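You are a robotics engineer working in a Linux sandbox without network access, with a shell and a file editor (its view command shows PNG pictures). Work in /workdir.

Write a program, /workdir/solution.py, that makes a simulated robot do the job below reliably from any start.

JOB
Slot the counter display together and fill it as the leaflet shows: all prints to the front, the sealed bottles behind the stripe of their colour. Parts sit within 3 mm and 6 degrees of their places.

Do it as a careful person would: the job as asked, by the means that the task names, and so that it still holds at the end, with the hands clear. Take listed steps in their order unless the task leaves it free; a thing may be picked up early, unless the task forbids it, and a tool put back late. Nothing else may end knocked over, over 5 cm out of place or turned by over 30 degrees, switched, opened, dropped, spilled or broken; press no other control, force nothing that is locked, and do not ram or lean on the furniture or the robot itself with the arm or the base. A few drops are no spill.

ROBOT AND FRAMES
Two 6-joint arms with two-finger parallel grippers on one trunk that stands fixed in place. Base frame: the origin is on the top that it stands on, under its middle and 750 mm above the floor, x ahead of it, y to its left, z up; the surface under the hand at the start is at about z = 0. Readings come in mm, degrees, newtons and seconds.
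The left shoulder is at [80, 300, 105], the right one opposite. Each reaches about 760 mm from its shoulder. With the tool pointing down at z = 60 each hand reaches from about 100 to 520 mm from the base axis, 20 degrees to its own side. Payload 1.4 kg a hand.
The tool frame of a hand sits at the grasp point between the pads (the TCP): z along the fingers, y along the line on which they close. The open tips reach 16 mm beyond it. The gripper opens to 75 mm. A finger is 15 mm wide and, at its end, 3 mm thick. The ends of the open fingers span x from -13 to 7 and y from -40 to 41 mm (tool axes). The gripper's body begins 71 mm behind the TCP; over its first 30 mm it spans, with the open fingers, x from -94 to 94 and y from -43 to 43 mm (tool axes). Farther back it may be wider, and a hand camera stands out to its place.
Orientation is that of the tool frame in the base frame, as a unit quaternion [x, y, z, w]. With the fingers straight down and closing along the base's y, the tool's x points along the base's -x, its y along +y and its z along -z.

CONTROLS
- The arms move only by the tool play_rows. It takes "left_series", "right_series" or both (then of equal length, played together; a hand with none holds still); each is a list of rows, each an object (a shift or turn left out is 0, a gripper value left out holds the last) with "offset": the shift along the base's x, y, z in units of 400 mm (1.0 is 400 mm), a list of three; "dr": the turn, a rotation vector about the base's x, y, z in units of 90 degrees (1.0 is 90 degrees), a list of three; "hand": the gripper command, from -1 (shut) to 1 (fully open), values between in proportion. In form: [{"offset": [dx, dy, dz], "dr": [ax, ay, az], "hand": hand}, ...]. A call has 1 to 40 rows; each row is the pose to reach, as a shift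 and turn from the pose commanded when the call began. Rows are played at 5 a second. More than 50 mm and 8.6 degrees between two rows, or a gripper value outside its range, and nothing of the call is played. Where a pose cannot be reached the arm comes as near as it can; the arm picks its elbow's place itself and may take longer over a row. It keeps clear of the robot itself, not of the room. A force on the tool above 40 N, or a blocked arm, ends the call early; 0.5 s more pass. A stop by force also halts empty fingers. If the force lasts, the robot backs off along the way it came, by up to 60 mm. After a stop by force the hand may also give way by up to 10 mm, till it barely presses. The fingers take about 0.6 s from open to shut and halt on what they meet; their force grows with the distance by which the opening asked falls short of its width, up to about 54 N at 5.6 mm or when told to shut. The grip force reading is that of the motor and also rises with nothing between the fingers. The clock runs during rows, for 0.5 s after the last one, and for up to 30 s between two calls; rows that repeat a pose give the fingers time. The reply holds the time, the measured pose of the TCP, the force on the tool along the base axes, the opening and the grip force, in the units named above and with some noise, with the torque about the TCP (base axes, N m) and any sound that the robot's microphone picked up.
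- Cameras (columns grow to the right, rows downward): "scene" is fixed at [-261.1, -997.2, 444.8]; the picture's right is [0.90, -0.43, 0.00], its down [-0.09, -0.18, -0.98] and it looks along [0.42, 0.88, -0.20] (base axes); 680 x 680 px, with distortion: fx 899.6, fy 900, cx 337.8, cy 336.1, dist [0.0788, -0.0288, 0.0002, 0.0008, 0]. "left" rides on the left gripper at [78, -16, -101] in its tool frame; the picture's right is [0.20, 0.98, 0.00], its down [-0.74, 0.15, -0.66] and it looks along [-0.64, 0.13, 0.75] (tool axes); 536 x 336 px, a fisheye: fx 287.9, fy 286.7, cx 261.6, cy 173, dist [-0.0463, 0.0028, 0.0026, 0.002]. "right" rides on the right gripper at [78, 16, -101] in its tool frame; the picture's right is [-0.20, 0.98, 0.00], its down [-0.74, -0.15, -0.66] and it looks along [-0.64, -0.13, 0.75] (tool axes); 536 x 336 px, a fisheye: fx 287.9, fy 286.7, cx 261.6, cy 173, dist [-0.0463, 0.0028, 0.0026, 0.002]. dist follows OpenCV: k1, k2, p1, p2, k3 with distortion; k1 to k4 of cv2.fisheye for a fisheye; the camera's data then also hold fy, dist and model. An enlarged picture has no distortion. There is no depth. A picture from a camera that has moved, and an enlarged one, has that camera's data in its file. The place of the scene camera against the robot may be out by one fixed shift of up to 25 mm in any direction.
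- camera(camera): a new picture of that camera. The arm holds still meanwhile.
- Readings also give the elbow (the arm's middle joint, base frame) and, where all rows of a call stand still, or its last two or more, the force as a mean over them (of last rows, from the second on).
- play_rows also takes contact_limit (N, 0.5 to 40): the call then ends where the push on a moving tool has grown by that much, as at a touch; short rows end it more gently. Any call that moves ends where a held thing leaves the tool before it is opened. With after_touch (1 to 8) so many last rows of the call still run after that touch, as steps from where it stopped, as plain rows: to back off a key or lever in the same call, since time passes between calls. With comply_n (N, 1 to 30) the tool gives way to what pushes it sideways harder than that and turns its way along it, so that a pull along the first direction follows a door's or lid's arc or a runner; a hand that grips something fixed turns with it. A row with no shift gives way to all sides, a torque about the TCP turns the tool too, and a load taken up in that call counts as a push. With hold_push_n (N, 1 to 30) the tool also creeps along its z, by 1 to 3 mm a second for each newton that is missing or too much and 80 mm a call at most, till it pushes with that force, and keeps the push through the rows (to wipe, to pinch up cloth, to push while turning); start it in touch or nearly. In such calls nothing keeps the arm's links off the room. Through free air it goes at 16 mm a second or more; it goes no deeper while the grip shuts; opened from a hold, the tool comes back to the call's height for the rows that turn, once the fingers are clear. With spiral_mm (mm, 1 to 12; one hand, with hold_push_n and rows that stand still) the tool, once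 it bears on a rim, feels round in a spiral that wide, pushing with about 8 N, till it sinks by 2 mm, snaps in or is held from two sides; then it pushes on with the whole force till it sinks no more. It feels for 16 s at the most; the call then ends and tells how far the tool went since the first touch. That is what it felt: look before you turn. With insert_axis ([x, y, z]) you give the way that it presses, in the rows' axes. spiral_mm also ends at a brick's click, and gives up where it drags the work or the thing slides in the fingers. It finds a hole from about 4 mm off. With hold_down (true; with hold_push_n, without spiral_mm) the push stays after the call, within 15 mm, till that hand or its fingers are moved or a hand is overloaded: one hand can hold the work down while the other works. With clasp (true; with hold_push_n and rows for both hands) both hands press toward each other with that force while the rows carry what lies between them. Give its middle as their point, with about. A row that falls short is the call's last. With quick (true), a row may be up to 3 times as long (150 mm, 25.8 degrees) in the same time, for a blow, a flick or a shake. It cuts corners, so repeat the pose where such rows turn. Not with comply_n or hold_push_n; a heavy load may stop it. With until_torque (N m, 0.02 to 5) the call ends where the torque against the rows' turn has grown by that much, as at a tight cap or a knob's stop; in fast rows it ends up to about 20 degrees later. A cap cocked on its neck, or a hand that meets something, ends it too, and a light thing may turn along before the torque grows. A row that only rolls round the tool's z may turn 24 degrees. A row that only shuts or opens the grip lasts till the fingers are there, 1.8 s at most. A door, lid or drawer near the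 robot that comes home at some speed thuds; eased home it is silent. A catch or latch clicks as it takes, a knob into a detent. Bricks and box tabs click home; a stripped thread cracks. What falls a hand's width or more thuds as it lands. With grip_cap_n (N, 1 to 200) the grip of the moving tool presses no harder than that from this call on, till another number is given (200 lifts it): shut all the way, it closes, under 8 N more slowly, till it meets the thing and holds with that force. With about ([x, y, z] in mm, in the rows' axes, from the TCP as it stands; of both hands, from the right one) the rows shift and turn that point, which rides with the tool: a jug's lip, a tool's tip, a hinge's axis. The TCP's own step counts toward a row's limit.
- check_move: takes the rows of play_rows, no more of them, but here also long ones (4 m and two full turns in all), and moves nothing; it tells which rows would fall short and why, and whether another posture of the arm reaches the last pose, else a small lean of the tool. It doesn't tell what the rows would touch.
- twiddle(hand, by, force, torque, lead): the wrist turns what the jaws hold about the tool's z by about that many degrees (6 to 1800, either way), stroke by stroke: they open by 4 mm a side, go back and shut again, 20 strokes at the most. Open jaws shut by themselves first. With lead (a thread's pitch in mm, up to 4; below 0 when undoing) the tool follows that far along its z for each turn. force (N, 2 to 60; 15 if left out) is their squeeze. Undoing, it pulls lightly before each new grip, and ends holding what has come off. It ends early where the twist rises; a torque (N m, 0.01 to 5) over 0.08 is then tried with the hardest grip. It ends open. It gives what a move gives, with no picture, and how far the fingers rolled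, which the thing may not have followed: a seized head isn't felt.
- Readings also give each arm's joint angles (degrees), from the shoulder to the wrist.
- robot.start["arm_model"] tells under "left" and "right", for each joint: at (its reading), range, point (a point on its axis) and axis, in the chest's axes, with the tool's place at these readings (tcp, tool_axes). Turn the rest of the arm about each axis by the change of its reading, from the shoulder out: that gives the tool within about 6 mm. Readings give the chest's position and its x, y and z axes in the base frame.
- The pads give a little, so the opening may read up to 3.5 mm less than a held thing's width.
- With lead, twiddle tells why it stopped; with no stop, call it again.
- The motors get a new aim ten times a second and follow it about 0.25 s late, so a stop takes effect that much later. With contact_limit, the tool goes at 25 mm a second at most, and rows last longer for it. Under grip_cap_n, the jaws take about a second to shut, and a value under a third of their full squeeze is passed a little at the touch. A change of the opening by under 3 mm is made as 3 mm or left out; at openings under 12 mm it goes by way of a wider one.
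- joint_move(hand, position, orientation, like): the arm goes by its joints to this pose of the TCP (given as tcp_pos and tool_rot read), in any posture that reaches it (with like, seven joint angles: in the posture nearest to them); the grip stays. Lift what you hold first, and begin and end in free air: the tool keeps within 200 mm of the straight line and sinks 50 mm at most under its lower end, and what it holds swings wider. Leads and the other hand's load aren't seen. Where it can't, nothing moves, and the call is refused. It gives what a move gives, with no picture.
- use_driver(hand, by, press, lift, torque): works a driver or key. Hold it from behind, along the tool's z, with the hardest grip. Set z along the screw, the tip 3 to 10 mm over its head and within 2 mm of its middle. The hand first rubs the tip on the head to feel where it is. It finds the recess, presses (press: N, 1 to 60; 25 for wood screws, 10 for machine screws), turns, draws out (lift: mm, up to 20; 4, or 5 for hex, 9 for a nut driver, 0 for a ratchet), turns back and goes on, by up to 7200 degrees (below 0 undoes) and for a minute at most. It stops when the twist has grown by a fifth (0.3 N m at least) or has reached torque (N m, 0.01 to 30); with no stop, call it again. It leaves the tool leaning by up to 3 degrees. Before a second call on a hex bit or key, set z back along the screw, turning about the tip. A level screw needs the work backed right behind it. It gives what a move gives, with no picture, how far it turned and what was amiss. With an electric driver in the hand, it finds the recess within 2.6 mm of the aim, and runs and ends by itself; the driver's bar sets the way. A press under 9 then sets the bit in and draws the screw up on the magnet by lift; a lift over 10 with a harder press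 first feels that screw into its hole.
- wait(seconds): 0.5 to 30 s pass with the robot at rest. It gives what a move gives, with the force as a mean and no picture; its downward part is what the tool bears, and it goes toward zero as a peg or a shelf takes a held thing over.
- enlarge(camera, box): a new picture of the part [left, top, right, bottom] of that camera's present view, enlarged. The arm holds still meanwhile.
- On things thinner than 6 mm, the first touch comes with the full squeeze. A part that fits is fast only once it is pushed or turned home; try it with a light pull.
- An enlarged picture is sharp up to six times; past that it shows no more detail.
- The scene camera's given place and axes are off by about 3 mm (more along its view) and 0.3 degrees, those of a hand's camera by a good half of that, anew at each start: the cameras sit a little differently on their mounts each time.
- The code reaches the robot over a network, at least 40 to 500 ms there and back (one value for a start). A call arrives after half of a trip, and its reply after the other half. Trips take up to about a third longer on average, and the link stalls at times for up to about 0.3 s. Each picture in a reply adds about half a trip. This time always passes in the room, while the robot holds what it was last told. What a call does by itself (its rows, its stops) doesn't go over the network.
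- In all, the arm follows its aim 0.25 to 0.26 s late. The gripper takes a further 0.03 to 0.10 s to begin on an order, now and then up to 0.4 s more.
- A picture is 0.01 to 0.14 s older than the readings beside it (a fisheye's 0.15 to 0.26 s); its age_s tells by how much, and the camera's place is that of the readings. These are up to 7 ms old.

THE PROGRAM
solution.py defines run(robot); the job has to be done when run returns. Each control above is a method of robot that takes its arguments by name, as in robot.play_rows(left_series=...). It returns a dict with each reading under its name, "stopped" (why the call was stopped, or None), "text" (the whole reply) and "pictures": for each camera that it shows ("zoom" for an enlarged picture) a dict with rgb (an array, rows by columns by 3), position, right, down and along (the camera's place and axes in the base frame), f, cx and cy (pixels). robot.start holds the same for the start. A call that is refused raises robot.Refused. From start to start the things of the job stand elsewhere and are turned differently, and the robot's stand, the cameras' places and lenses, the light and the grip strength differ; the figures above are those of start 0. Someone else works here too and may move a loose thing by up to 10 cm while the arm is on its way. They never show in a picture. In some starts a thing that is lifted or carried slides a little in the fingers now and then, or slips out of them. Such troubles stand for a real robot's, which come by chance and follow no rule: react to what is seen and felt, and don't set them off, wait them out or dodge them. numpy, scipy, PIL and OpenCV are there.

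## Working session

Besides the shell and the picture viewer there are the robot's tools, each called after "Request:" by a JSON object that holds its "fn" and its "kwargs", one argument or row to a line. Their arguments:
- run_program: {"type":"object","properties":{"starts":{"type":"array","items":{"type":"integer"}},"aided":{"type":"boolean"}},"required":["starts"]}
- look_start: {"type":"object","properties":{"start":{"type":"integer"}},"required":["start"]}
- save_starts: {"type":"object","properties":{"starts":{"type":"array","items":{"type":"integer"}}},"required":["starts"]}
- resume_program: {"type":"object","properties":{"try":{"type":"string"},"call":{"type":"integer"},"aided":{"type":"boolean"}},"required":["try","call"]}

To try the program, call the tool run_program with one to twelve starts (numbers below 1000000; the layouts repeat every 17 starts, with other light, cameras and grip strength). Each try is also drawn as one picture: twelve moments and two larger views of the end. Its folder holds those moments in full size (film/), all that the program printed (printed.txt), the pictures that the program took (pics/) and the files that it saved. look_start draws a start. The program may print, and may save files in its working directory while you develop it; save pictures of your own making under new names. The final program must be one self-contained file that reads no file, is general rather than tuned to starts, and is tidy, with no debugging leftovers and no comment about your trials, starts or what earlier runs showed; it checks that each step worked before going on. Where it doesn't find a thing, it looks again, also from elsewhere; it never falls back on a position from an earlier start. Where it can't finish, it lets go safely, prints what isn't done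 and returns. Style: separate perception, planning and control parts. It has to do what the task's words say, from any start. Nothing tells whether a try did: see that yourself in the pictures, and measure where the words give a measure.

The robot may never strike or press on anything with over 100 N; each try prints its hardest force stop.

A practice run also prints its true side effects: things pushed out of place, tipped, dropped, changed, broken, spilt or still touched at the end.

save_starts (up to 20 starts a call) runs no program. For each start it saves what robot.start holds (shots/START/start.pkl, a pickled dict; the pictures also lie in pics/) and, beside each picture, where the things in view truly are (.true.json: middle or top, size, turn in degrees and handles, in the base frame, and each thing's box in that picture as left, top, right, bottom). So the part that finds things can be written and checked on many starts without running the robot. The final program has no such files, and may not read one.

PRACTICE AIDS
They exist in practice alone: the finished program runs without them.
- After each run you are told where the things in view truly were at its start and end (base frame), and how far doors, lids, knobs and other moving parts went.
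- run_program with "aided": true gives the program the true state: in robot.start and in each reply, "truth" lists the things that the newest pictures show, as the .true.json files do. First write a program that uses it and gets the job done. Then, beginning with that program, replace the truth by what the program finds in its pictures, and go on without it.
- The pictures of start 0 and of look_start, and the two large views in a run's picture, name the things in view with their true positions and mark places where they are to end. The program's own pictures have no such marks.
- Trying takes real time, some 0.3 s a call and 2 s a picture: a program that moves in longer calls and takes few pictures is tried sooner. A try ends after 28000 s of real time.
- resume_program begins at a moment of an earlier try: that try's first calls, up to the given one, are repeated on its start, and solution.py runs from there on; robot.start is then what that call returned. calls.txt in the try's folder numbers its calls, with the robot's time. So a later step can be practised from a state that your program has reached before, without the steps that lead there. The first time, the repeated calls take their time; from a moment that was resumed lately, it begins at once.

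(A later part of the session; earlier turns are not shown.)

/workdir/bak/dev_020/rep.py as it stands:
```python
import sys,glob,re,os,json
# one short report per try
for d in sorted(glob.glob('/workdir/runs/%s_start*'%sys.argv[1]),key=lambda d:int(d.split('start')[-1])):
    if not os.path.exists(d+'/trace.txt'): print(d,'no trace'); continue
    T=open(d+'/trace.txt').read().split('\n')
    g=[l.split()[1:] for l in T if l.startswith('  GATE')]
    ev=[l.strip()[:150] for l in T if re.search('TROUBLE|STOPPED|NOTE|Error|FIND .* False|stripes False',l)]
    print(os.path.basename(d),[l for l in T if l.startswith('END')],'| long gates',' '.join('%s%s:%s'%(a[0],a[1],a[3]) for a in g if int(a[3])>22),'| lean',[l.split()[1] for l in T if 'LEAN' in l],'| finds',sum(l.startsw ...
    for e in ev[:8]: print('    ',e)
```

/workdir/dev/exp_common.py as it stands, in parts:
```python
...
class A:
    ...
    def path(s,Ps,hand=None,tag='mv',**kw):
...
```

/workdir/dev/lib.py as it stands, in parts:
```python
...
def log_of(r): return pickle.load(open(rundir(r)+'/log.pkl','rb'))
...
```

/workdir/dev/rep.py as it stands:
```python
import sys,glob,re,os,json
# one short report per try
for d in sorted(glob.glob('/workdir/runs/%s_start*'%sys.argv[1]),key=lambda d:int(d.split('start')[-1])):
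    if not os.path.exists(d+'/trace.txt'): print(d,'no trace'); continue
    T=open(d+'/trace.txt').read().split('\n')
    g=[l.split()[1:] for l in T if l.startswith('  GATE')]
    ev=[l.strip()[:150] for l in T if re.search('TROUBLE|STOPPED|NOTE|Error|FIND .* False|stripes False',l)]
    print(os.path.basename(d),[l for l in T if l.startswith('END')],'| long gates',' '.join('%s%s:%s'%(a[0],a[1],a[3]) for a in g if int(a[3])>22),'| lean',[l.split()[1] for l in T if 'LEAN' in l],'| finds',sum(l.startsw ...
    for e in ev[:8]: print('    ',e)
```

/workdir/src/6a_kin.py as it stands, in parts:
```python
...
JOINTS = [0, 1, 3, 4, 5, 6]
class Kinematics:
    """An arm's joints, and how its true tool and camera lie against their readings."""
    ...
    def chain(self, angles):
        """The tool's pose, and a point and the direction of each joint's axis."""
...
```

```bash
cd /workdir && python3 dev/rep.py 028 && python3 dev/end.py 028 && for s in 52 56 59; do echo == $s; awk '/DROPPING/{f=1} f' runs/028_start$s/trace.txt | grep -E 'STEP|DROP|spots|bottles|RIGHT|TROUBLE|best_of|grip|END' | awk '/STEP/ || /DROP|spots|bottles|RIGHT|TROUBLE|END/ || (/best_of/ && /play 2 |play 5 /)' | cut -c1-220 | tail -48; done
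```

```text
028_start46 ['END call 564 t 1104.1 cpu 350.416216894'] | long gates lsd25:25 | lean ['8.0', '8.0', '-7.0', '8.0', '-1.5'] | finds 1
     FIND near base False [292.7 237.3   0.    0.    0.   -2.8]
     FIND near rack False [353.9  37.8   0.    0.    0.    0.3]
028_start47 ['END call 551 t 890.6 cpu 282.178077946'] | long gates  | lean ['8.5', '-7.0', '4.0', '-12.0', '8.5', '-7.0', '6.0', '-6.0'] | finds 1
     FIND near base False [295.  242.    0.    0.    0.   -2.7]
     TROUBLE 548 Trouble('it leans')
028_start48 ['END call 549 t 941.9 cpu 280.958162834'] | long gates  | lean ['9.5', '-6.0'] | finds 1
028_start49 ['END call 548 t 926.3 cpu 304.496873492'] | long gates  | lean ['9.0', '-6.0'] | finds 1
     TROUBLE 173 Trouble('it does not enter its slot')
028_start50 ['END call 577 t 942.8 cpu 303.787958685'] | long gates lsd25:37 | lean ['8.5', '-6.5', '-5.0'] | finds 1
028_start51 ['END call 501 t 773.5 cpu 249.959586926'] | long gates  | lean ['9.0', '-3.5'] | finds 1
028_start52 ['END call 589 t 1054.0 cpu 412.66897266'] | long gates  | lean [] | finds 13
     TROUBLE 279 Slipped('dropped for practice')
     TROUBLE 486 Trouble('no bottle is found that can be taken')
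     TROUBLE 532 Trouble('no bottle is found that can be taken')
     TROUBLE 576 Trouble('no bottle is found that can be taken')
028_start53 ['END call 547 t 1022.5 cpu 324.911888296'] | long gates sign44:42 | lean ['9.0', '-4.5'] | finds 1
028_start54 ['END call 565 t 893.7 cpu 279.410462537'] | long gates  | lean ['9.0', '9.0', '-6.0'] | finds 1
     FIND near base False [293.4 236.4   0.    0.    0.    3.6]
     TROUBLE 192 Trouble('it does not enter its slot')
028_start56 ['END call 572 t 954.5 cpu 314.750009116'] | long gates  | lean [] | finds 9
     FIND near base False [289.4 239.4   0.    0.    0.    1.7]
     TROUBLE 442 Slipped('dropped for practice')
     STOPPED 453 stopped in row 12 (left hand): the arm was blocked (forearm on something outside); the commanded pose is now the measured one time_s: 653.
     STOPPED 455 stopped in row 4 (left hand): the arm was blocked; the commanded pose is now the measured one time_s: 656.4
     STOPPED 456 stopped in row 6 (left hand): the arm was blocked; the commanded pose is now the measured one time_s: 658.1
     STOPPED 457 stopped in row 5 (left hand): the arm was blocked; the commanded pose is now the measured one time_s: 659.6
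     STOPPED 458 stopped in row 3 (left hand): the arm was blocked; the commanded pose is now the measured one time_s: 660.9
     STOPPED 461 stopped in row 4 (left hand): the arm was blocked; the commanded pose is now the measured one time_s: 665.6
028_start57 ['END call 522 t 829.4 cpu 249.620378354'] | long gates  | lean ['9.0', '-7.5', '2.5'] | finds 2
     FIND near base False [292.8 237.9   0.    0.    0.    2.8]
     STOPPED 349 stopped in row 6 (left hand): the arm was blocked; the commanded pose is now the measured one time_s: 530.7
     TROUBLE 351 Slipped('dropped for practice')
028_start59 ['END call 565 t 1014.0 cpu 395.206941702'] | long gates  | lean [] | finds 13
     TROUBLE 268 Trouble('it slides in the fingers')
     TROUBLE 310 Slipped('dropped for practice')
     TROUBLE 479 Trouble('no bottle is found that can be taken')
     TROUBLE 517 Trouble('no bottle is found that can be taken')
     TROUBLE 555 Trouble('no bottle is found that can be taken')
028_start46 ticket 1.0mm y0 t0
028_start47 ticket 1.4mm y0 t4
028_start48 ticket 1.0mm y0 t5
028_start49 ticket 1.0mm y0 t4
028_start50 mint 2.7mm y0 t0; ticket 1.0mm y0 t4
028_start51 ticket 1.0mm y0 t2
028_start52 rose 2.8mm y1 t0; rose MISSING; lemon MISSING; sign MISSING; ticket MISSING
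028_start53 ticket 1.0mm y0 t2
028_start54 ticket 1.4mm y0 t4
028_start56 lemon MISSING; sign MISSING; ticket MISSING
028_start57 ticket 1.4mm y0 t3
028_start59 mint MISSING; sign MISSING; ticket MISSING
== 52
    spots 1 l0.14(323,404)
    spots 36 r0.52(348,439 h-70) l0.32(323,414 h70) r0.28(373,394 h120) l0.21(298,444 h0) l0.21(303,379 h-120) l0.19(303,479 h49) l0.16(553,219 h10) l0.14(338,519 h-130) m0.13(238,634 h-80)
  bottles [('rose', [348.0, 440.0, 22.0]), ('lemon', [323.0, 415.0, 22.0])]
    spots 36 r0.66(348,439 h-70)
  best_of 530 rb 7 0.65 play 2 [ 1.  14.5  2.7 11.2 -0.5 -0.1]
  RIGHTING None
    spots 36 r0.38(333,429 h-40) l0.30(303,399 h-100) r0.13(338,394 h70)
  best_of 532 lb 7 0.07 play 2 [-0.  -0.9  1.3  1.7 -0.1 -0. ]
  TROUBLE 532 Trouble('no bottle is found that can be taken')
STEP 12 put in bottle 5 of 6 call 532 t 904.2
    spots 36 r0.60(342,438 h-60)
  best_of 534 rb 7 0.55 play 2 [ 0.9  2.   1.6  4.  -0.  -0. ]
  RIGHTING None
    spots 36 l0.64(305,377 h-100) l0.27(320,412 h59)
  best_of 536 lb 7 0.49 play 2 [-0.5 -2.8  2.3 -0.7  0.4  0. ]
  RIGHTING None
    spots 1 l0.26(325,284) l0.18(308,409) m0.15(335,232) l0.14(285,294) l0.13(278,352)
    spots 36 r0.64(348,439 h-60) l0.38(303,379 h-100) l0.36(313,424 h40) l0.31(333,279 h-49) l0.28(288,329 h70) l0.26(358,244 h89) r0.24(378,394 h130) r0.21(393,429 h-170) m0.21(378,214 h-9)
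  bottles [('rose', [348.0, 440.0, 22.0]), ('lemon', [303.0, 380.0, 22.0])]
    spots 36 r0.65(348,439 h-70)
  best_of 544 rb 7 0.65 play 2 [ 1.2 14.8  2.5 11.3 -0.6 -0.1]
  RIGHTING None
    spots 36 l0.74(308,374 h-110)
  best_of 546 lb 7 0.49 play 2 [-0.4 10.7  0.9  7.1  0.6  0. ]
  RIGHTING None
    spots 1 l0.26(328,284) l0.18(308,409) m0.15(335,232) l0.14(285,294) l0.13(278,354)
    spots 36 r0.64(348,439 h-60) l0.38(303,374 h-110) l0.36(313,424 h40) l0.31(333,279 h-49) l0.27(363,244 h89) l0.26(288,329 h70) r0.24(378,394 h130) r0.21(393,429 h-170) r0.21(343,399 h59)
  bottles [('rose', [348.0, 440.0, 22.0]), ('lemon', [303.0, 375.0, 22.0])]
    spots 36 r0.63(348,439 h-70)
  best_of 554 rb 7 0.65 play 2 [ 0.9 14.5  2.2 11.3 -0.6 -0.1]
  RIGHTING None
    spots 36 l0.77(308,374 h-110)
  best_of 556 lb 7 0.48 play 2 [-0.4 10.7  0.7  7.3  0.6  0. ]
  RIGHTING None
    spots 1 l0.14(323,404)
    spots 36 r0.51(348,439 h-70) r0.28(373,394 h120) l0.24(313,444 h10) r0.24(338,404 h49) l0.21(303,379 h-120) l0.19(308,479 h59) l0.17(548,224 h0) l0.16(353,474 h-110) l0.14(333,519 h-120)
  bottles [('rose', [348.0, 440.0, 22.0])]
    spots 36 r0.67(348,439 h-70)
  best_of 566 rb 7 0.67 play 2 [ 1.4 14.9  3.  11.1 -0.6 -0.1]
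  RIGHTING None
    spots 1 l0.14(323,404)
    spots 36 r0.54(348,439 h-70) r0.28(373,394 h120) l0.24(313,444 h10) r0.23(338,404 h49) l0.20(303,379 h-120) l0.19(303,479 h49) l0.17(553,229 h-9) l0.14(333,514 h-130) m0.13(238,634 h-80)
  bottles [('rose', [348.0, 440.0, 22.0])]
    spots 36 r0.67(348,439 h-70)
  best_of 576 rb 7 0.64 play 2 [ 0.9 14.4  2.8 11.2 -0.6 -0.1]
  RIGHTING None
  TROUBLE 576 Trouble('no bottle is found that can be taken')
END call 589 t 1054.0 cpu 412.66897266
== 56
  RIGHTING (array([   0. ,    0. ,  107. , -159.7,    0. ,   83.1]), array([405.3, 481. ,   3.5,   0. ,   0. , 180. ]))
    spots 36 l0.69(334,499 h180)
  best_of 471 lb 7 0.64 play 2 [ 0.2 11.2 -0.1  8.5 -0.1 -0. ]
    spots 1 l0.25(417,460)
  best_of 484 lb 1 0.06 play 5 [ 1.  -0.7 -0.   0.   0.   0. ]
    spots 1 
    spots 36 l0.60(428,484 h0) l0.26(393,484 h140) l0.23(448,454 h89) l0.22(358,474 h59) l0.22(478,494 h-160) l0.20(358,439 h89) l0.17(448,519 h-90) l0.17(343,509 h-9) l0.13(363,539 h-80)
  bottles [('lemon', [428.0, 484.0, 22.0])]
    spots 36 l0.63(428,484 h0)
  best_of 494 lb 7 0.73 play 2 [ 1.6 13.3  1.   9.5  2.5  0.3]
  RIGHTING None
    spots 1 
    spots 36 l0.60(428,484 h0) l0.25(393,489 h170) l0.24(448,454 h80) l0.22(483,489 h-170) l0.22(363,454 h80) l0.19(343,484 h19) l0.17(438,519 h-70) l0.13(548,214 h-60) l0.13(373,539 h-90)
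  bottles [('lemon', [428.0, 484.0, 22.0])]
    spots 36 l0.52(428,484 h0)
  best_of 504 lb 7 0.72 play 2 [ 1.7 14.8  0.5  9.4  2.4  0.3]
  RIGHTING None
  TROUBLE 504 Trouble('no bottle is found that can be taken')
STEP 13 put in bottle 6 of 6 call 504 t 786.9
    spots 36 l0.62(427,481 h0)
  best_of 506 lb 7 0.72 play 2 [ 1.8 11.2  1.6  9.3  2.5  0.3]
  RIGHTING None
    spots 1 l0.29(325,286) l0.16(288,296) m0.13(338,234)
    spots 36 l0.38(428,484 h0) l0.33(333,274 h-40) l0.26(363,234 h99) l0.26(393,489 h170) l0.19(448,454 h89) l0.19(293,319 h-60) l0.19(348,494 h-20) l0.18(373,289 h-150) l0.18(538,209 h-40)
  bottles [('lemon', [428.0, 484.0, 22.0])]
    spots 36 l0.59(428,484 h0)
  best_of 514 lb 7 0.72 play 2 [ 1.7 13.2 -0.4  9.7  2.3  0.3]
  RIGHTING None
    spots 1 l0.30(325,284) l0.17(285,296) m0.13(333,231)
    spots 36 l0.33(428,479 h0) l0.31(333,274 h-40) l0.26(393,489 h170) l0.25(363,234 h110) l0.19(338,494 h10) l0.19(368,274 h-160) l0.18(538,209 h-40) l0.18(293,319 h-60) l0.17(448,449 h89)
  bottles [('lemon', [428.0, 479.0, 22.0])]
    spots 36 l0.60(428,484 h0)
  best_of 522 lb 7 0.71 play 2 [ 1.5 13.  -0.5  9.5  2.3  0.2]
  RIGHTING None
    spots 1 
    spots 36 l0.62(428,484 h0) l0.26(393,489 h170) l0.22(448,454 h89) l0.22(358,474 h59) l0.22(478,494 h-160) l0.17(448,519 h-90) l0.17(333,504 h0) l0.13(368,539 h-90)
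  bottles [('lemon', [428.0, 484.0, 22.0])]
    spots 36 l0.58(428,484 h0)
  best_of 532 lb 7 0.73 play 2 [ 1.7 14.1  1.   9.5  2.5  0.3]
  RIGHTING None
    spots 1 
    spots 36 l0.61(428,484 h0) l0.26(393,489 h170) l0.24(438,449 h70) l0.21(363,454 h80) l0.21(478,489 h-170) l0.19(348,489 h10) l0.17(438,519 h-70) l0.13(363,539 h-80)
  bottles [('lemon', [428.0, 484.0, 22.0])]
    spots 36 l0.57(428,484 h0)
  best_of 542 lb 7 0.73 play 2 [ 1.7 14.2  0.9  9.5  2.4  0.3]
  RIGHTING None
  TROUBLE 542 Trouble('no bottle is found that can be taken')
END call 572 t 954.5 cpu 314.750009116
== 59
    spots 36 m0.56(418,366 h160) l0.29(463,316 h49) l0.27(333,266 h-29) m0.25(373,391 h-29) l0.24(348,221 h70) l0.21(493,366 h-120) l0.21(383,241 h140) l0.20(303,291 h0) l0.20(508,311 h140)
  bottles [('mint', [418.0, 366.0, 22.0])]
    spots 36 m0.77(418,366 h160)
  best_of 497 mb 7 0.66 play 2 [-0.6  9.4  3.5  9.1  1.1  0.1]
  RIGHTING None
    spots 1 
    spots 36 m0.52(418,366 h160) l0.25(463,316 h59) m0.23(368,386 h-9) l0.18(493,351 h180) m0.16(393,341 h70) l0.14(498,306 h120) l0.14(463,371 h-60) l0.13(568,306 h40)
  bottles [('mint', [418.0, 366.0, 22.0])]
    spots 36 m0.78(418,366 h160)
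  best_of 507 mb 7 0.66 play 2 [-0.6  9.6  3.5  9.1  1.   0.1]
  RIGHTING None
    spots 1 
    spots 36 m0.52(418,366 h160) l0.25(463,316 h59) m0.24(368,386 h-9) l0.19(493,351 h180) m0.18(383,351 h49) l0.16(453,366 h-20) l0.14(498,306 h120) l0.13(568,326 h10)
  bottles [('mint', [418.0, 366.0, 22.0])]
    spots 36 m0.77(418,366 h160)
  best_of 517 mb 7 0.67 play 2 [-0.6  9.4  3.3  9.1  1.1  0.1]
  RIGHTING None
  TROUBLE 517 Trouble('no bottle is found that can be taken')
STEP 13 put in bottle 6 of 6 call 517 t 869.9
    spots 36 m0.66(415,365 h160)
  best_of 519 mb 7 0.65 play 2 [-0.  11.5  0.7  8.9  1.1  0.1]
  RIGHTING None
    spots 1 l0.22(333,283) l0.18(285,293) m0.15(335,231)
    spots 36 m0.55(418,366 h160) l0.29(463,316 h49) l0.27(333,266 h-29) m0.26(373,391 h-29) l0.22(363,246 h80) l0.21(483,371 h-100) l0.20(173,311 h-9) l0.20(503,311 h120) l0.18(428,291 h-170)
  bottles [('mint', [418.0, 366.0, 22.0])]
    spots 36 m0.74(418,366 h160)
  best_of 527 mb 7 0.67 play 2 [-0.7  9.   3.5  9.1  1.1  0.1]
  RIGHTING None
    spots 1 l0.22(333,283) l0.18(285,293) m0.15(333,233) l0.13(248,293)
    spots 36 m0.56(418,366 h160) l0.29(463,316 h49) l0.27(333,271 h-40) m0.26(373,391 h-29) l0.23(348,221 h80) l0.21(303,291 h0) l0.21(483,371 h-100) l0.21(383,246 h149) l0.19(508,311 h140)
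  bottles [('mint', [418.0, 366.0, 22.0])]
    spots 36 m0.71(418,366 h160)
  best_of 535 mb 7 0.66 play 2 [-0.8  8.8  3.7  9.1  1.3  0.1]
  RIGHTING None
    spots 1 
    spots 36 m0.48(418,371 h160) l0.26(463,321 h49) m0.24(368,386 h-9) l0.21(418,336 h70) l0.19(493,351 h180) m0.18(383,351 h49) l0.14(463,371 h-60) l0.13(563,331 h10)
  bottles [('mint', [418.0, 371.0, 22.0])]
    spots 36 m0.73(413,366 h160)
  best_of 545 mb 7 0.67 play 2 [-0.5  9.7  0.9  9.3  1.9  0.1]
  RIGHTING None
    spots 1 
    spots 36 m0.52(418,366 h160) l0.25(463,321 h59) m0.23(368,386 h-9) l0.18(493,346 h170) m0.18(383,351 h49) l0.16(453,366 h-20) l0.12(568,326 h10)
  bottles [('mint', [418.0, 366.0, 22.0])]
    spots 36 m0.75(418,366 h160)
  best_of 555 mb 7 0.66 play 2 [-0.7  9.4  3.7  9.1  1.1  0.1]
  RIGHTING None
  TROUBLE 555 Trouble('no bottle is found that can be taken')
END call 565 t 1014.0 cpu 395.206941702
```

```bash
cd /workdir && awk '/DROPPING/{f=1} f' runs/028_start56/trace.txt | head -70 | cut -c1-230; grep -n "STOPPED" -B3 -A3 runs/028_start57/trace.txt | cut -c1-230; cat dev/lib.py | head -60
```

```text
  DROPPING 440 5 50 0 -30
  move 442 l [405. 483. 221.] miss [-1.5 -0.4  1.3  0.  -0.   0.1] dq [-0.1 -0.3  0.1  0.1  0.   0. ] sag [ 0.1 -0.2  0.2 -0.1 -0.1  0.4]
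  TROUBLE 442 Slipped('dropped for practice')
STEP 13 put in bottle 6 of 6 call 442 t 625.9
  move 443 l [373. 464. 166.] miss [-0.9 -2.6  1.3 -0.1 -0.2  0.2] dq [ 0.2 -0.7  0.6 -0.1 -0.1  0.4] sag [ 0.1 -0.2  0.2 -0.1 -0.1  0.4]
    spots 1 
  move 445 l [335. 360. 174.] miss [ 2.3  0.3 -1.1 -0.3 -0.   0.1] dq [-0.1  0.5 -0.3 -0.2 -0.3  0.1] sag [-0.   0.2 -0.1 -0.1 -0.1  0.1]
  move 447 l [373. 350. 171.] miss [-0.3  0.1  0.7 -0.2  0.1  0.1] dq [-0.1  0.1 -0.3  0.3 -0.2 -0. ] sag [-0.   0.2 -0.1 -0.1 -0.1  0.1]
  move 449 l [230. 360. 185.] miss [ 0.5  0.7  0.1  1.  -1.8 -0.1] dq [ 0.2  0.3 -0.2  0.1  0.4  0.3] sag [-0.   0.2 -0.1 -0.1 -0.1  0.1]
    spots 1 l0.30(325,286) m0.16(333,234) l0.14(285,291) l0.12(313,446)
    spots 36 l0.63(338,499 h180) l0.32(288,504 h-9) l0.30(333,279 h-40) l0.24(363,249 h99) l0.23(308,474 h59) l0.23(378,489 h-9) m0.21(373,214 h0) l0.19(443,509 h170) l0.19(363,524 h-110)
  bottles [('lemon', [338.0, 499.0, 22.0])]
  move 451 l [282. 459. 171.] miss [ 0.7  0.   1.2  0.7 -0.9  0.4] dq [ 0.1  0.2 -0.5  0.3  0.1  0.4] sag [-0.   0.2 -0.1 -0.1 -0.1  0.1]
    spots 36 l0.72(338,499 h180)
  best_of 452 lb 7 0.77 play 2 [ 1.2  9.5 -0.9  7.3 -1.9 -0.2]
  RIGHTING (array([   0. ,    0. ,  107. , -159.7,    0. ,   83.1]), array([405.3, 481. ,   3.5,   0. ,   0. , 180. ]))
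  STOPPED 453 stopped in row 12 (left hand): the arm was blocked (forearm on something outside); the commanded pose is now the measured one time_s: 653.9
left_tcp_pos: [309.2, 455.7, 183.9]
left_tool_rot: [-0.686, 0.707, -0.172, 0.015]
left_contact_force: [1.3, -2.1, 0.3]
left_ft_torque: [0.03, 0.03, -0.01]
left_opening: 56.6
left_grasp_f
  move 453 l [306. 452. 180.] miss [  5.1 -48.8  52.2  30.4   7.7 -84.6] dq [ 16.3  18.6 -41.1  37.3  16.6 -75.5] sag [-0.   0.2 -0.1 -0.1 -0.1  0.1]
    spots 36 l0.74(335,499 h180)
  best_of 454 lb 7 0.69 play 2 [ 0.7  9.6 -0.1  7.6 -0.4 -0. ]
  STOPPED 455 stopped in row 4 (left hand): the arm was blocked; the commanded pose is now the measured one time_s: 656.4
left_tcp_pos: [314.0, 456.7, 171.6]
left_tool_rot: [0.752, -0.626, 0.206, -0.029]
left_contact_force: [-0.9, -2.5, -2.4]
left_ft_torque: [0.0, -0.02, 0.0]
left_opening: 39.6
left_grasp_f
  move 455 l [311. 452. 167.] miss [ 32.3 -49.  116.7  27.1   5.  -72.7] dq [ 17.2  10.6 -46.7  47.3  10.6 -65.1] sag [-0.   0.2 -0.1 -0.1 -0.1  0.1]
  STOPPED 456 stopped in row 6 (left hand): the arm was blocked; the commanded pose is now the measured one time_s: 658.1
left_tcp_pos: [318.2, 464.4, 154.3]
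left_tool_rot: [0.812, -0.531, 0.239, -0.044]
left_contact_force: [0.0, -0.3, -1.0]
left_ft_torque: [0.02, -0.03, 0.0]
left_opening: 39.6
left_grasp_f
  move 456 l [315. 459. 149.] miss [ 16.3 -41.5 127.2  24.8   3.4 -59.3] dq [ 10.8  -1.7 -36.9  45.9   7.7 -53.7] sag [-0.5 -0.3  0.4 -0.5 -0.6  0.6]
  STOPPED 457 stopped in row 5 (left hand): the arm was blocked; the commanded pose is now the measured one time_s: 659.6
left_tcp_pos: [318.4, 472.8, 135.2]
left_tool_rot: [0.86, -0.429, 0.273, -0.043]
left_contact_force: [-1.0, -2.5, -1.8]
left_ft_torque: [0.01, 0.0, 0.02]
left_opening: 39.6
left_grasp_fo
  move 457 l [315. 467. 130.] miss [ 16.6 -33.9 107.6  20.6   1.3 -46.5] dq [  7.8  -4.3 -27.5  36.6   4.3 -42.5] sag [-1.   0.2  0.8 -1.  -1.   1.1]
  STOPPED 458 stopped in row 3 (left hand): the arm was blocked; the commanded pose is now the measured one time_s: 660.9
left_tcp_pos: [318.8, 477.4, 127.9]
left_tool_rot: [0.873, -0.392, 0.285, -0.044]
left_contact_force: [-1.4, -4.6, -2.6]
left_ft_torque: [0.02, -0.1, -0.06]
left_opening: 39.6
left_grasp
  move 458 l [316. 471. 122.] miss [ 17.1 -29.5 100.2  19.3   0.5 -42.1] dq [  6.8  -4.9 -24.4  32.8   3.2 -38.3] sag [-1.3  0.6  1.3 -1.3 -1.3  1.3]
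  grip 460 l 40.1 [ 0.4  0.7 -0.2]
  STOPPED 461 stopped in row 4 (left hand): the arm was blocked; the commanded pose is now the measured one time_s: 665.6
left_tcp_pos: [303.9, 454.4, 141.1]
left_tool_rot: [0.852, -0.453, 0.264, 0.01]
left_contact_force: [-0.7, 1.0, 1.3]
left_ft_torque: [-0.06, 0.03, 0.0]
left_opening: 40.1
left_grasp_forc
  move 461 l [302. 447. 136.] miss [ -9.2  -5.1 -31.2 -11.6  -0.5  20.9] dq [-5.7 -5.  16.  -9.5 -6.8 17.3] sag [-1.   0.2  0.8 -1.  -1.   1.1]
  STOPPED 462 stopped in row 3 (left hand): the arm was blocked; the commanded pose is now the measured one time_s: 666.8
left_tcp_pos: [302.7, 452.9, 160.0]
left_tool_rot: [0.855, -0.446, 0.263, 0.021]
743-  best_of 348 mb 1 0.68 play 3 [-1.3  0.   2.2 -0.2 -0.1  0. ]
744-    print 0.0 doubt 0.23 yaw 67.5
745-    slide -1.2
746:  STOPPED 349 stopped in row 6 (left hand): the arm was blocked; the commanded pose is now the measured one time_s: 530.7
747-left_tcp_pos: [285.7, 458.6, 183.1]
748-left_tool_rot: [-0.577, 0.802, -0.147, 0.032]
749-left_contact_force: [0.0, 1.5, -0.1]
import glob,os,sys,json,pickle
def load_src(g, upto='9'):
    for f in sorted(glob.glob('/workdir/src/*.py')):
        if os.path.basename(f)[0]<=upto: exec(compile(open(f).read(),f,'exec'),g)
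load_src(globals())
sys.path.append('/workdir'); from mont import mont
np.set_printoptions(precision=2,suppress=True,linewidth=200)
def rundir(r): return sorted(glob.glob(f'/workdir/runs/{r}'))[-1]
def log_of(r): return pickle.load(open(rundir(r)+'/log.pkl','rb'))
_PM={}
def pic_of(r,n,log=None):
    if r not in _PM:
        fs=[f for f in sorted(glob.glob(rundir(r)+'/pics/*.png'),key=lambda f:int(os.path.basename(f).split('_')[0])) if not os.path.basename(f).startswith('000')]
        ns=[e[1] for e in log_of(r) if e[0] in('camera','enlarge')]
        _PM[r]=dict(zip(ns,fs[-len(ns):]))
    f=_PM[r][n]; d=json.load(open(f[:-4]+'.json')); d['rgb']=cv2.imread(f)[...,::-1].copy(); return d
def bright(v,sc=1):
    im=np.clip(255*(v.rgb[...,::-1]/255)**.7,0,255).astype(np.uint8)
    return cv2.resize(im,None,fx=sc,fy=sc,interpolation=cv2.INTER_CUBIC)
def dots(im,px,col,sc=1,r=4):
    for a,c in zip(px,col if isinstance(col,list) else [col]*len(px)):
        if np.all(np.abs(a)<5000): cv2.circle(im,tuple(((a+.5)*sc*4-2).astype(int)),r,c,-1,cv2.LINE_AA,2)
_S={}
def shape_of(s):
    if not _S:
        _S.update({k:b.shape for k,b in kit().items()}); _S['base']=base_shape(); _S['rack']=rack_shape()
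    if s['name']=='gripper': return gripper_shape(s['opening'])
    if s['name'] not in _S: _S[s['name']]=Bottle(s['name'].split()[0]).shape
    return _S[s['name']]
def rebuild(states,others):
    T={}
    for s in states:
        t=Thing(s['name'],shape_of(s)); t.home,t.offset,t.play=s['home'],s['offset'],s['play']; T[s['name']+str(len(T))]=(t,s)
    for t,s in T.values():
        if s['carrier']:
            c=[u for u,q in T.values() if q['name']==s['carrier']]
            if c: t.carrier=c[0]
            else: t.carrier=Thing(s['carrier'],None); t.carrier.offset=s['pose']@inverse(s['offset'])
    O=[]
    for s in others:
        t=Thing(s['name'],shape_of(s)); t.offset=s['pose']; O.append(t)
    return [t for t,s in T.values()],O
def overlay(v,things,others,sc=1):
    im=bright(v,sc); eye=inverse(v.pose); P={t:eye@t.pose for t in things+others}; scn=[(t.shape,P[t]) for t in things+others]
    for t in things:
        e=Edges(v,t.shape,P[t],scn,max(2,np.radians(.25)*v.focal[0])); er=e.errors(eye@t.pose); w=max(0.8,np.radians(.1)*v.focal[0])
        dots(im,v.project(apply(eye@t.pose,e.points)),[(0,255,0) if abs(a)<w and b>0 else (0,0,255) for a,b in zip(er,e.weights)],sc,int(3+sc))
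    return im
def fit_at(r,n,which='after',log=None):
    e=[e for e in (log or log_of(r)) if e[0]=='fit' and e[1]==n]; e=e[-1] if which=='after' else e[0]
    v=View(pic_of(r,n)); v.pose=e[2]['camera']; return (v,*rebuild(e[2][which],e[2]['others']),e)
def plot(curves,xl,yl,title='',size=260,grid=.5):
    im=np.full((size,size,3),255,np.uint8); f=lambda x,y:np.c_[(np.array(x)-xl[0])/(xl[1]-xl[0])*size,(yl[1]-np.array(y))/(yl[1]-yl[0])*size].round().astype(np.int32)
    for g in np.arange(-100,100)*grid:
        for p in (f([g,g],yl),f(xl,[g,g])): cv2.polylines(im,[p],False,(150,)*3 if g==0 else (225,)*3)
    for (x,y),c in zip(curves,[(200,0,0),(0,0,200),(0,140,0),(0,140,200),(160,0,160),(0,0,0)]*9):
        p=f(x,y); cv2.polylines(im,[p],False,c,1,cv2.LINE_AA)
        for a in p: cv2.circle(im,tuple(a),2,c,-1)
    cv2.putText(im,title,(5,15),0,.5,(0,0,0)); cv2.rectangle(im,(0,0),(size-1,size-1),(0,0,0)); return im
if __name__=='__main__':
```

View /workdir/runs/028_start56/film.png

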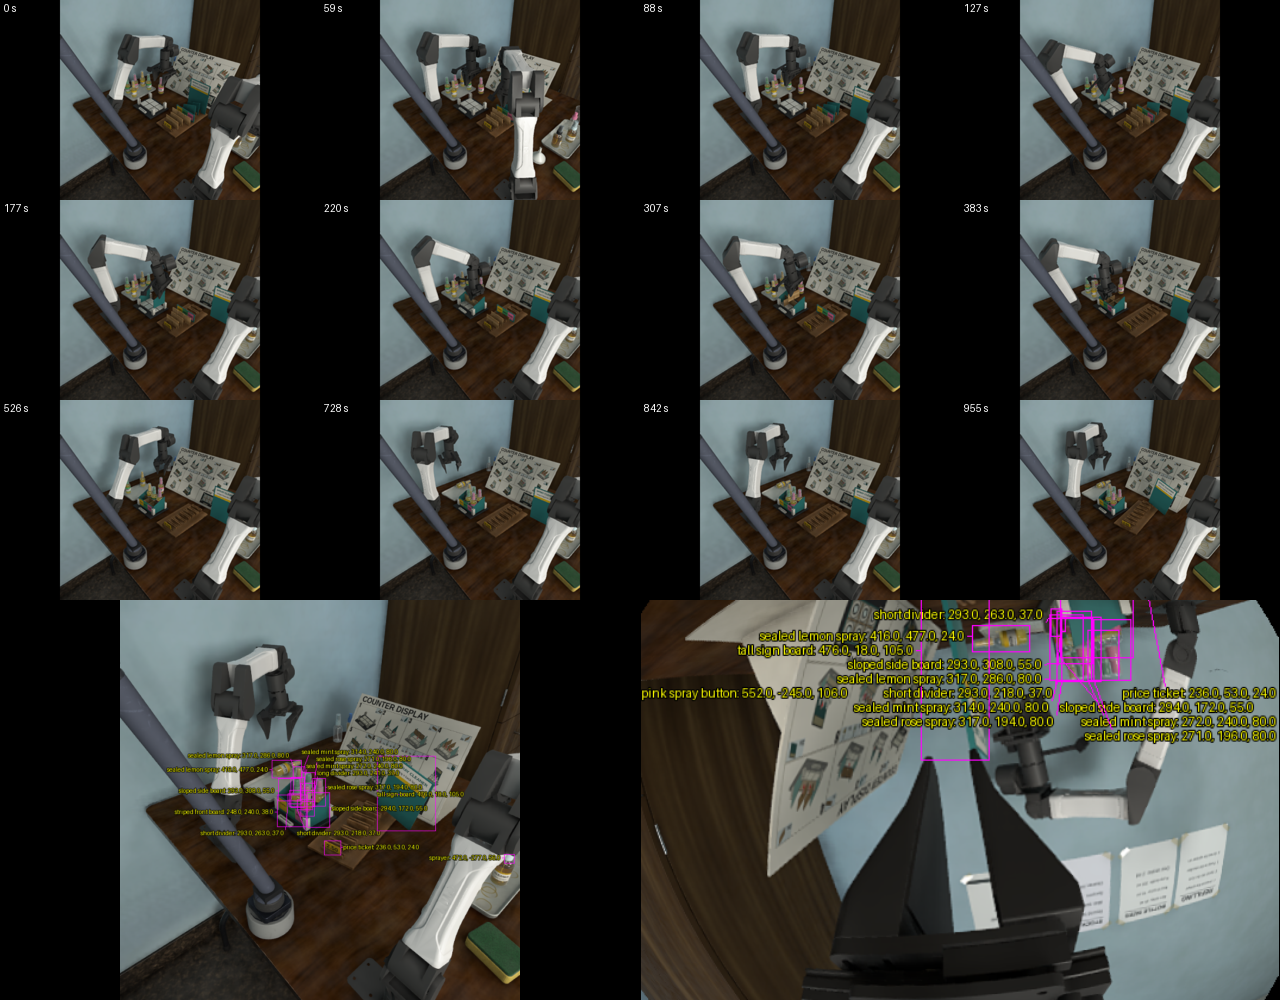

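```bash
cd /workdir && cat > dev/t63.py <<'E'
import sys; sys.path.insert(0,'/workdir/dev'); from lib import *
L=log_of(sys.argv[1]); a,b=map(int,sys.argv[2:4])
for name,n,kw,rep in L:
    if name=='play_rows' and a<=n<=b:
        rows=kw.get('left_series') or kw.get('right_series')
        print(n,len(rows),'q',rep['left_joint angles'],'tcp',rep['left_tcp_pos'],'elbow',rep['left_elbow'],'F',rep['left_contact_force'],rep['stopped'] and rep['text'].split('\n')[0][:110])
print(L[0][3]['arm_model']['left'])
E
python3 dev/t63.py 028_start56 449 484; python3 dev/t63.py 028_start57 345 353|head -8
```

```text
449 7 q [-25.0, -15.7, 0.0, 102.8, 85.6, 90.9, 26.6] tcp [231.9, 361.7, 188.0] elbow [13.0, 278.0, 359.1] F [2.9, 0.5, 2.8] None
451 6 q [-36.7, 10.1, 0.0, 82.5, 85.8, 88.7, 0.8] tcp [284.2, 461.5, 172.6] elbow [113.1, 338.9, 365.0] F [-2.9, -3.6, -2.9] None
453 26 q [-48.4, 10.0, 0.0, 84.7, 85.1, 70.2, 39.9] tcp [309.2, 455.7, 183.9] elbow [104.1, 349.0, 365.1] F [1.3, -2.1, 0.3] time_s: 653.9
455 15 q [-50.9, 5.7, 0.0, 94.0, 77.0, 66.2, 50.3] tcp [314.0, 456.7, 171.6] elbow [89.0, 336.0, 368.0] F [-0.9, -2.5, -2.4] time_s: 656.4
456 21 q [-53.7, 1.9, 0.0, 104.0, 66.9, 62.6, 61.7] tcp [318.2, 464.4, 154.3] elbow [77.0, 323.0, 369.1] F [0.0, -0.3, -1.0] time_s: 658.1
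457 12 q [-56.7, -0.7, 0.0, 113.4, 57.6, 59.2, 72.9] tcp [318.4, 472.8, 135.2] elbow [69.1, 313.9, 368.9] F [-1.0, -2.5, -1.8] time_s: 659.6
458 10 q [-57.7, -1.3, 0.0, 116.5, 53.8, 58.1, 77.1] tcp [318.8, 477.4, 127.9] elbow [68.2, 311.8, 369.0] F [-1.4, -4.6, -2.6] time_s: 660.9
459 2 q [-57.7, -1.3, 0.0, 116.5, 53.9, 58.1, 77.0] tcp [319.1, 476.8, 127.9] elbow [68.2, 311.8, 369.0] F [-0.7, -1.4, -0.9] None
460 2 q [-57.7, -1.3, 0.0, 116.5, 53.8, 58.1, 77.0] tcp [319.1, 477.1, 128.0] elbow [68.2, 311.8, 369.0] F [0.4, 0.7, -0.2] None
461 6 q [-56.8, 0.7, 0.0, 110.1, 67.5, 59.4, 67.7] tcp [303.9, 454.4, 141.1] elbow [73.1, 319.1, 369.1] F [-0.7, 1.0, 1.3] time_s: 665.6
462 20 q [-56.9, 0.7, 0.0, 105.9, 72.8, 59.4, 68.1] tcp [302.7, 452.9, 160.0] elbow [73.1, 319.1, 369.1] F [1.4, 1.1, 1.8] time_s: 666.8
464 11 q [-13.2, 10.7, 0.0, 82.4, 82.7, 96.5, 70.2] tcp [376.4, 351.1, 166.6] elbow [127.1, 316.0, 364.1] F [-4.9, 0.2, -2.5] None
466 7 q [-25.7, -15.9, 0.0, 104.6, 84.3, 89.8, 28.0] tcp [233.1, 359.8, 181.5] elbow [13.0, 277.0, 359.1] F [3.8, 0.2, 2.7] None
468 6 q [-37.6, 9.6, 0.0, 84.6, 84.1, 87.6, 1.8] tcp [283.8, 462.0, 165.7] elbow [111.0, 338.9, 365.1] F [-3.5, -3.9, -2.8] None
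470 26 q [-48.8, 9.6, 0.0, 87.8, 83.9, 68.7, 41.2] tcp [307.8, 450.8, 175.7] elbow [101.9, 348.0, 364.7] F [0.1, -1.6, -0.4] time_s: 691.9
472 16 q [-50.4, 6.7, 0.0, 94.0, 77.9, 65.6, 48.2] tcp [313.3, 451.6, 168.2] elbow [91.9, 338.9, 366.8] F [-0.2, -1.5, -0.5] time_s: 694.3
473 20 q [-54.3, 1.7, 0.0, 106.6, 65.6, 60.5, 62.5] tcp [317.8, 460.4, 148.4] elbow [75.8, 322.9, 368.9] F [-0.6, -1.0, -0.6] time_s: 696.1
474 12 q [-57.6, -0.7, 0.0, 115.9, 56.1, 57.6, 73.7] tcp [315.5, 470.3, 127.5] elbow [69.1, 313.9, 369.2] F [0.6, -0.6, 0.1] time_s: 697.6
475 10 q [-66.2, 4.0, 0.0, 141.8, 20.5, 53.3, 116.4] tcp [296.2, 511.4, 26.0] elbow [75.0, 335.1, 368.1] F [-0.2, -3.3, 2.7] None
476 2 q [-66.3, 4.0, 0.0, 141.8, 19.8, 53.1, 116.9] tcp [297.0, 513.0, 26.5] elbow [75.0, 335.1, 368.1] F [-0.2, -2.4, 2.6] None
477 40 q [-67.4, -1.1, 0.0, 125.5, 58.4, 54.2, 95.5] tcp [277.8, 476.3, 96.9] elbow [66.0, 314.2, 369.0] F [0.0, -0.1, 1.0] time_s: 704.8
478 28 q [-65.9, -1.1, 0.0, 125.6, 56.4, 55.7, 90.6] tcp [280.0, 473.8, 93.3] elbow [66.0, 314.2, 369.0] F [-1.3, -2.3, -0.8] time_s: 706.0
479 34 q [-37.1, -3.6, 0.0, 123.5, 10.8, 60.8, -21.8] tcp [412.1, 482.9, 119.4] elbow [62.9, 301.9, 368.9] F [-0.5, 0.3, 4.2] None
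480 2 q [-37.2, -3.7, 0.0, 123.5, 10.8, 60.7, -21.6] tcp [412.4, 483.0, 120.2] elbow [62.0, 302.1, 368.2] F [0.3, 1.0, 0.5] None
481 5 q [-42.8, -9.7, 0.0, 123.4, 20.1, 56.2, -24.5] tcp [374.1, 485.7, 138.6] elbow [42.1, 283.1, 365.1] F [2.5, 0.4, 1.1] None
482 12 q [-29.9, 23.1, 0.0, 62.2, 85.6, 86.7, 1.3] tcp [374.8, 469.0, 183.8] elbow [167.0, 362.1, 348.0] F [-3.4, -0.3, -2.4] None
483 3 q [-29.9, 21.1, 0.0, 71.6, 78.3, 86.6, 1.1] tcp [374.5, 468.5, 156.1] elbow [159.9, 357.1, 351.0] F [5.7, 5.4, 3.2] None
{'at': [0.52, 25.51, 0.0, 73.54, 81.87, 89.59, 0.68], 'range': [[-148.0, 173.0], [-88.0, 118.0], [0.0, 0.0], [2.0, 175.0], [-88.0, 88.0], [2.0, 178.0], [-118.0, 118.0]], 'point': [[60.0, 300.0, -40.9], [80.0, 299.8, 0.0], [80.0, 299.8, 0.0], [193.7, 298.8, 238.3], [445.1, 296.5, 259.0], [483.4, 296.2, 184.4], [443.3, 296.3, 149.7]], 'axis': [[0.0, 0.0, -1.0], [0.0091, 1.0, 0.0], [0.0, 0.0, 0.0], [0.0091, 1.0, 0.0], [0.0091, 1.0, 0.0], [0.9998, -0.0091, -0.0161], [0.0161, 0.0069, 0.9998]], 'slides': [False, False, False, False, False, False, False], 'tcp': [397.2, 295.2, 19.5], 'tool_axes': [[-0.9999, -0.0029, 0.0162], [-0.003, 1.0, -0.0069], [-0.0161, -0.0069, -0.9998]]}
345 3 q [-39.8, 2.8, 0.0, 103.2, 66.6, 93.5, 30.1] tcp [281.5, 468.7, 114.8] elbow [84.9, 320.9, 369.0] F [3.0, 2.4, 1.6] None
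346 2 q [-39.8, 2.8, 0.0, 103.2, 66.6, 93.4, 30.1] tcp [281.3, 468.8, 114.8] elbow [84.9, 320.9, 369.0] F [1.8, 3.2, 0.6] None
347 4 q [-39.8, 2.8, 0.0, 97.6, 71.9, 93.4, 30.1] tcp [282.6, 469.4, 138.8] elbow [84.9, 320.9, 369.0] F [-2.0, -1.7, -3.3] None
349 6 q [-48.8, 9.0, 0.0, 84.5, 86.8, 72.7, 22.6] tcp [285.7, 458.6, 183.1] elbow [99.8, 346.1, 366.2] F [0.0, 1.5, -0.1] time_s: 530.7
350 2 q [-48.9, 9.1, 0.0, 84.5, 86.8, 72.7, 22.5] tcp [285.8, 458.8, 182.9] elbow [101.1, 346.1, 366.0] F [-1.3, -3.1, -3.0] None
351 3 q [-49.9, 3.9, 0.0, 82.5, 85.6, 71.6, 24.3] tcp [287.6, 462.3, 214.2] elbow [85.1, 329.1, 368.1] F [-0.4, -1.1, -2.1] None
352 8 q [-38.3, -6.4, 0.0, 101.2, 74.8, 88.9, 1.5] tcp [251.1, 445.1, 162.3] elbow [53.0, 294.0, 367.1] F [1.6, 1.8, 2.9] None
{'at': [0.52, 25.56, 0.0, 73.52, 81.82, 89.62, 0.68], 'range': [[-148.0, 173.0], [-88.0, 118.0], [0.0, 0.0], [2.0, 175.0], [-88.0, 88.0], [2.0, 178.0], [-118.0, 118.0]], 'point': [[60.0, 300.0, -40.9], [80.0, 299.8, 0.0], [80.0, 299.8, 0.0], [193.9, 298.8, 238.2], [445.3, 296.5, 258.8], [483.6, 296.2, 184.2], [443.6, 296.3, 149.5]], 'axis': [[0.0, 0.0, -1.0], [0.0091, 1.0, 0.0], [0.0, 0.0, 0.0], [0.0091, 1.0, 0.0], [0.0091, 1.0, 0.0], [0.9998, -0.0091, -0.0158], [0.0159, 0.0064, 0.9999]], 'slides': [False, False, False, False, False, False, False], 'tcp': [397.5, 295.3, 19.2], 'tool_axes': [[-0.9999, -0.0028, 0.0159], [-0.0029, 1.0, -0.0064], [-0.0159, -0.0064, -0.9999]]}
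```

View /workdir/start0/pics/000_scene.png

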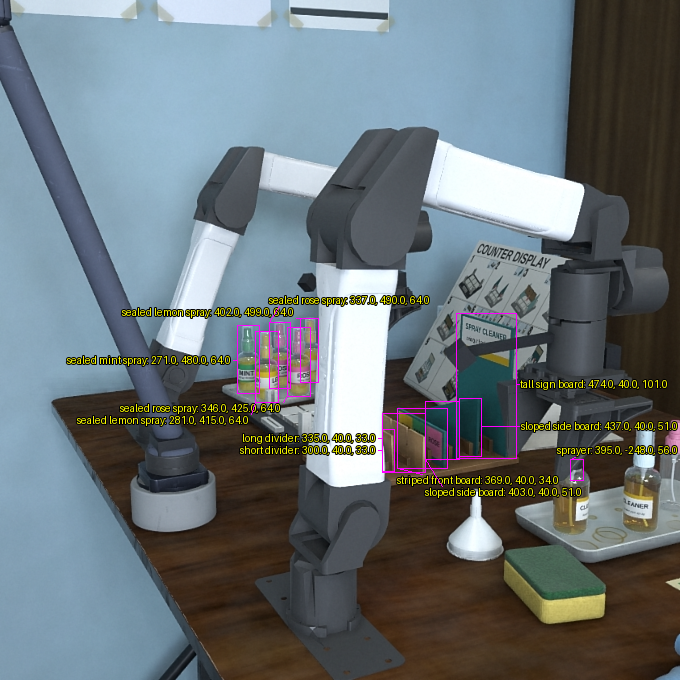

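```bash
cd /workdir && cat > dev/t64.py <<'E'
import sys; sys.path.insert(0,'/workdir/dev'); from lib import *
for d in sorted(glob.glob('/workdir/runs/02[5678]_start*')):
    r=os.path.basename(d)
    try: L=log_of(r)
    except Exception: continue
    if 'arm_model' not in L[0][3]: continue
    k=Kinematics(L[0][3],'left'); best=(0,)
    for name,n,kw,rep in L:
        if name!='play_rows' or 'left_series' not in kw: continue
        q=np.array(rep['left_joint angles'])[JOINTS]; tool,P,A=k.chain(q)
        if rep['stopped']: print('   stop',n,P[3].round(),P[4].round(),P[5].round(),q)
        elif P[4][1]>best[0]: best=(P[4][1].round(),n,P[3].round(),P[4].round(),P[5].round())
    print(r,int(r.split('start')[1])%17,best)
E
python3 dev/t64.py
```

```text
025_start1 1 (np.float64(310.0), 57, array([249., 308., 312.]), array([311., 310., 255.]), array([285., 309., 209.]))
025_start13 13 (np.float64(504.0), 364, array([240., 465., 382.]), array([283., 504., 322.]), array([262., 485., 277.]))
025_start14 14 (np.float64(498.0), 395, array([297., 467., 370.]), array([342., 498., 307.]), array([316., 482., 263.]))
025_start15 15 (np.float64(534.0), 362, array([360., 507., 401.]), array([399., 534., 332.]), array([369., 517., 293.]))
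025_start16 16 (np.float64(532.0), 262, array([319., 502., 376.]), array([356., 532., 308.]), array([327., 512., 268.]))
025_start17 0 (np.float64(522.0), 515, array([391., 494., 391.]), array([439., 522., 328.]), array([414., 503., 285.]))
025_start24 7 (np.float64(522.0), 383, array([349., 491., 398.]), array([396., 522., 336.]), array([375., 501., 293.]))
025_start25 8 (np.float64(514.0), 259, array([294., 482., 376.]), array([335., 514., 310.]), array([307., 495., 269.]))
025_start27 10 (np.float64(544.0), 355, array([248., 506., 399.]), array([282., 544., 333.]), array([261., 519., 291.]))
025_start28 11 (np.float64(532.0), 410, array([273., 496., 382.]), array([313., 532., 317.]), array([289., 511., 274.]))
025_start29 12 (np.float64(533.0), 452, array([350., 506., 373.]), array([388., 533., 303.]), array([358., 513., 264.]))
026_start34 0 (np.float64(518.0), 466, array([391., 490., 359.]), array([438., 518., 296.]), array([414., 499., 253.]))
026_start35 1 (np.float64(531.0), 266, array([287., 498., 374.]), array([324., 531., 307.]), array([298., 509., 266.]))
026_start36 2 (np.float64(581.0), 264, array([291., 547., 379.]), array([322., 581., 310.]), array([296., 557., 271.]))
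026_start37 3 (np.float64(541.0), 390, array([239., 503., 375.]), array([272., 541., 308.]), array([250., 515., 267.]))
026_start38 4 (np.float64(576.0), 1, array([205., 543., 408.]), array([225., 576., 334.]), array([204., 542., 299.]))
026_start39 5 (np.float64(532.0), 266, array([337., 503., 402.]), array([377., 532., 334.]), array([348., 513., 294.]))
026_start40 6 (np.float64(534.0), 365, array([415., 509., 378.]), array([458., 534., 310.]), array([429., 516., 269.]))
026_start41 7 (np.float64(522.0), 409, array([350., 491., 397.]), array([397., 522., 334.]), array([375., 501., 291.]))
026_start42 8 (np.float64(514.0), 342, array([297., 483., 378.]), array([337., 514., 312.]), array([309., 496., 271.]))
026_start43 9 (np.float64(486.0), 392, array([258., 452., 395.]), array([303., 486., 332.]), array([277., 470., 289.]))
026_start44 10 (np.float64(547.0), 366, array([247., 509., 376.]), array([281., 547., 309.]), array([260., 521., 268.]))
   stop 391 [266. 488. 461.] [307. 526. 398.] [285. 505. 355.] [-42.4   5.5  76.5  84.9  89.8   3.5]
026_start45 11 (np.float64(532.0), 386, array([272., 495., 381.]), array([312., 532., 317.]), array([289., 511., 274.]))
027_start45 11 (np.float64(532.0), 462, array([395., 506., 404.]), array([438., 532., 337.]), array([407., 518., 296.]))
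028_start46 12 (np.float64(523.0), 389, array([287., 492., 362.]), array([324., 523., 294.]), array([298., 500., 254.]))
028_start47 13 (np.float64(504.0), 362, array([240., 465., 371.]), array([283., 504., 311.]), array([262., 485., 266.]))
028_start48 14 (np.float64(497.0), 393, array([299., 466., 371.]), array([344., 497., 307.]), array([318., 481., 264.]))
028_start49 15 (np.float64(535.0), 276, array([362., 507., 374.]), array([402., 535., 306.]), array([371., 518., 266.]))
028_start50 16 (np.float64(530.0), 326, array([257., 495., 374.]), array([293., 530., 307.]), array([268., 507., 266.]))
028_start51 0 (np.float64(520.0), 388, array([392., 493., 395.]), array([440., 520., 331.]), array([415., 501., 288.]))
028_start52 1 (np.float64(532.0), 323, array([288., 500., 363.]), array([325., 532., 295.]), array([299., 510., 255.]))
028_start53 2 (np.float64(578.0), 231, array([285., 542., 374.]), array([317., 578., 305.]), array([292., 554., 266.]))
028_start54 3 (np.float64(540.0), 426, array([237., 502., 374.]), array([270., 540., 306.]), array([248., 513., 265.]))
   stop 453 [269. 536. 405.] [295. 565. 331.] [278. 528. 298.] [-48.4  10.   84.7  85.1  70.2  39.9]
   stop 455 [248. 531. 386.] [275. 565. 314.] [263. 527. 279.] [-50.9   5.7  94.   77.   66.2  50.3]
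   stop 456 [226. 526. 359.] [255. 565. 291.] [247. 527. 255.] [-53.7   1.9 104.   66.9  62.6  61.7]
   stop 457 [206. 522. 330.] [234. 565. 264.] [231. 527. 227.] [-56.7  -0.7 113.4  57.6  59.2  72.9]
   stop 458 [200. 521. 319.] [228. 566. 254.] [226. 528. 217.] [-57.7  -1.3 116.5  53.8  58.1  77.1]
   stop 461 [210. 529. 338.] [233. 564. 265.] [226. 522. 234.] [-56.8   0.7 110.1  67.5  59.4  67.7]
   stop 462 [210. 531. 357.] [232. 564. 283.] [226. 522. 252.] [-56.9   0.7 105.9  72.8  59.4  68.1]
   stop 470 [267. 537. 393.] [292. 565. 318.] [275. 527. 286.] [-48.8   9.6  87.8  83.9  68.7  41.2]
   stop 472 [253. 533. 381.] [279. 565. 308.] [266. 526. 275.] [-50.4   6.7  94.   77.9  65.6  48.2]
   stop 473 [223. 527. 349.] [250. 565. 280.] [244. 526. 245.] [-54.3   1.7 106.6  65.6  60.5  62.5]
   stop 474 [201. 523. 319.] [228. 565. 252.] [226. 526. 216.] [-57.6  -0.7 115.9  56.1  57.6  73.7]
   stop 477 [156. 532. 280.] [170. 565. 204.] [174. 519. 178.] [-67.4  -1.1 125.5  58.4  54.2  95.5]
   stop 478 [162. 529. 280.] [178. 564. 205.] [180. 519. 176.] [-65.9  -1.1 125.6  56.4  55.7  90.6]
028_start56 5 (np.float64(566.0), 460, array([200., 521., 319.]), array([228., 566., 254.]), array([226., 528., 217.]))
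   stop 349 [264. 533. 411.] [290. 562. 337.] [271. 526. 303.] [-48.8   9.   84.5  86.8  72.7  22.6]
028_start57 6 (np.float64(563.0), 350, array([264., 534., 410.]), array([289., 563., 336.]), array([271., 526., 303.]))
028_start59 8 (np.float64(514.0), 315, array([234., 477., 402.]), array([272., 514., 337.]), array([249., 492., 294.]))
```

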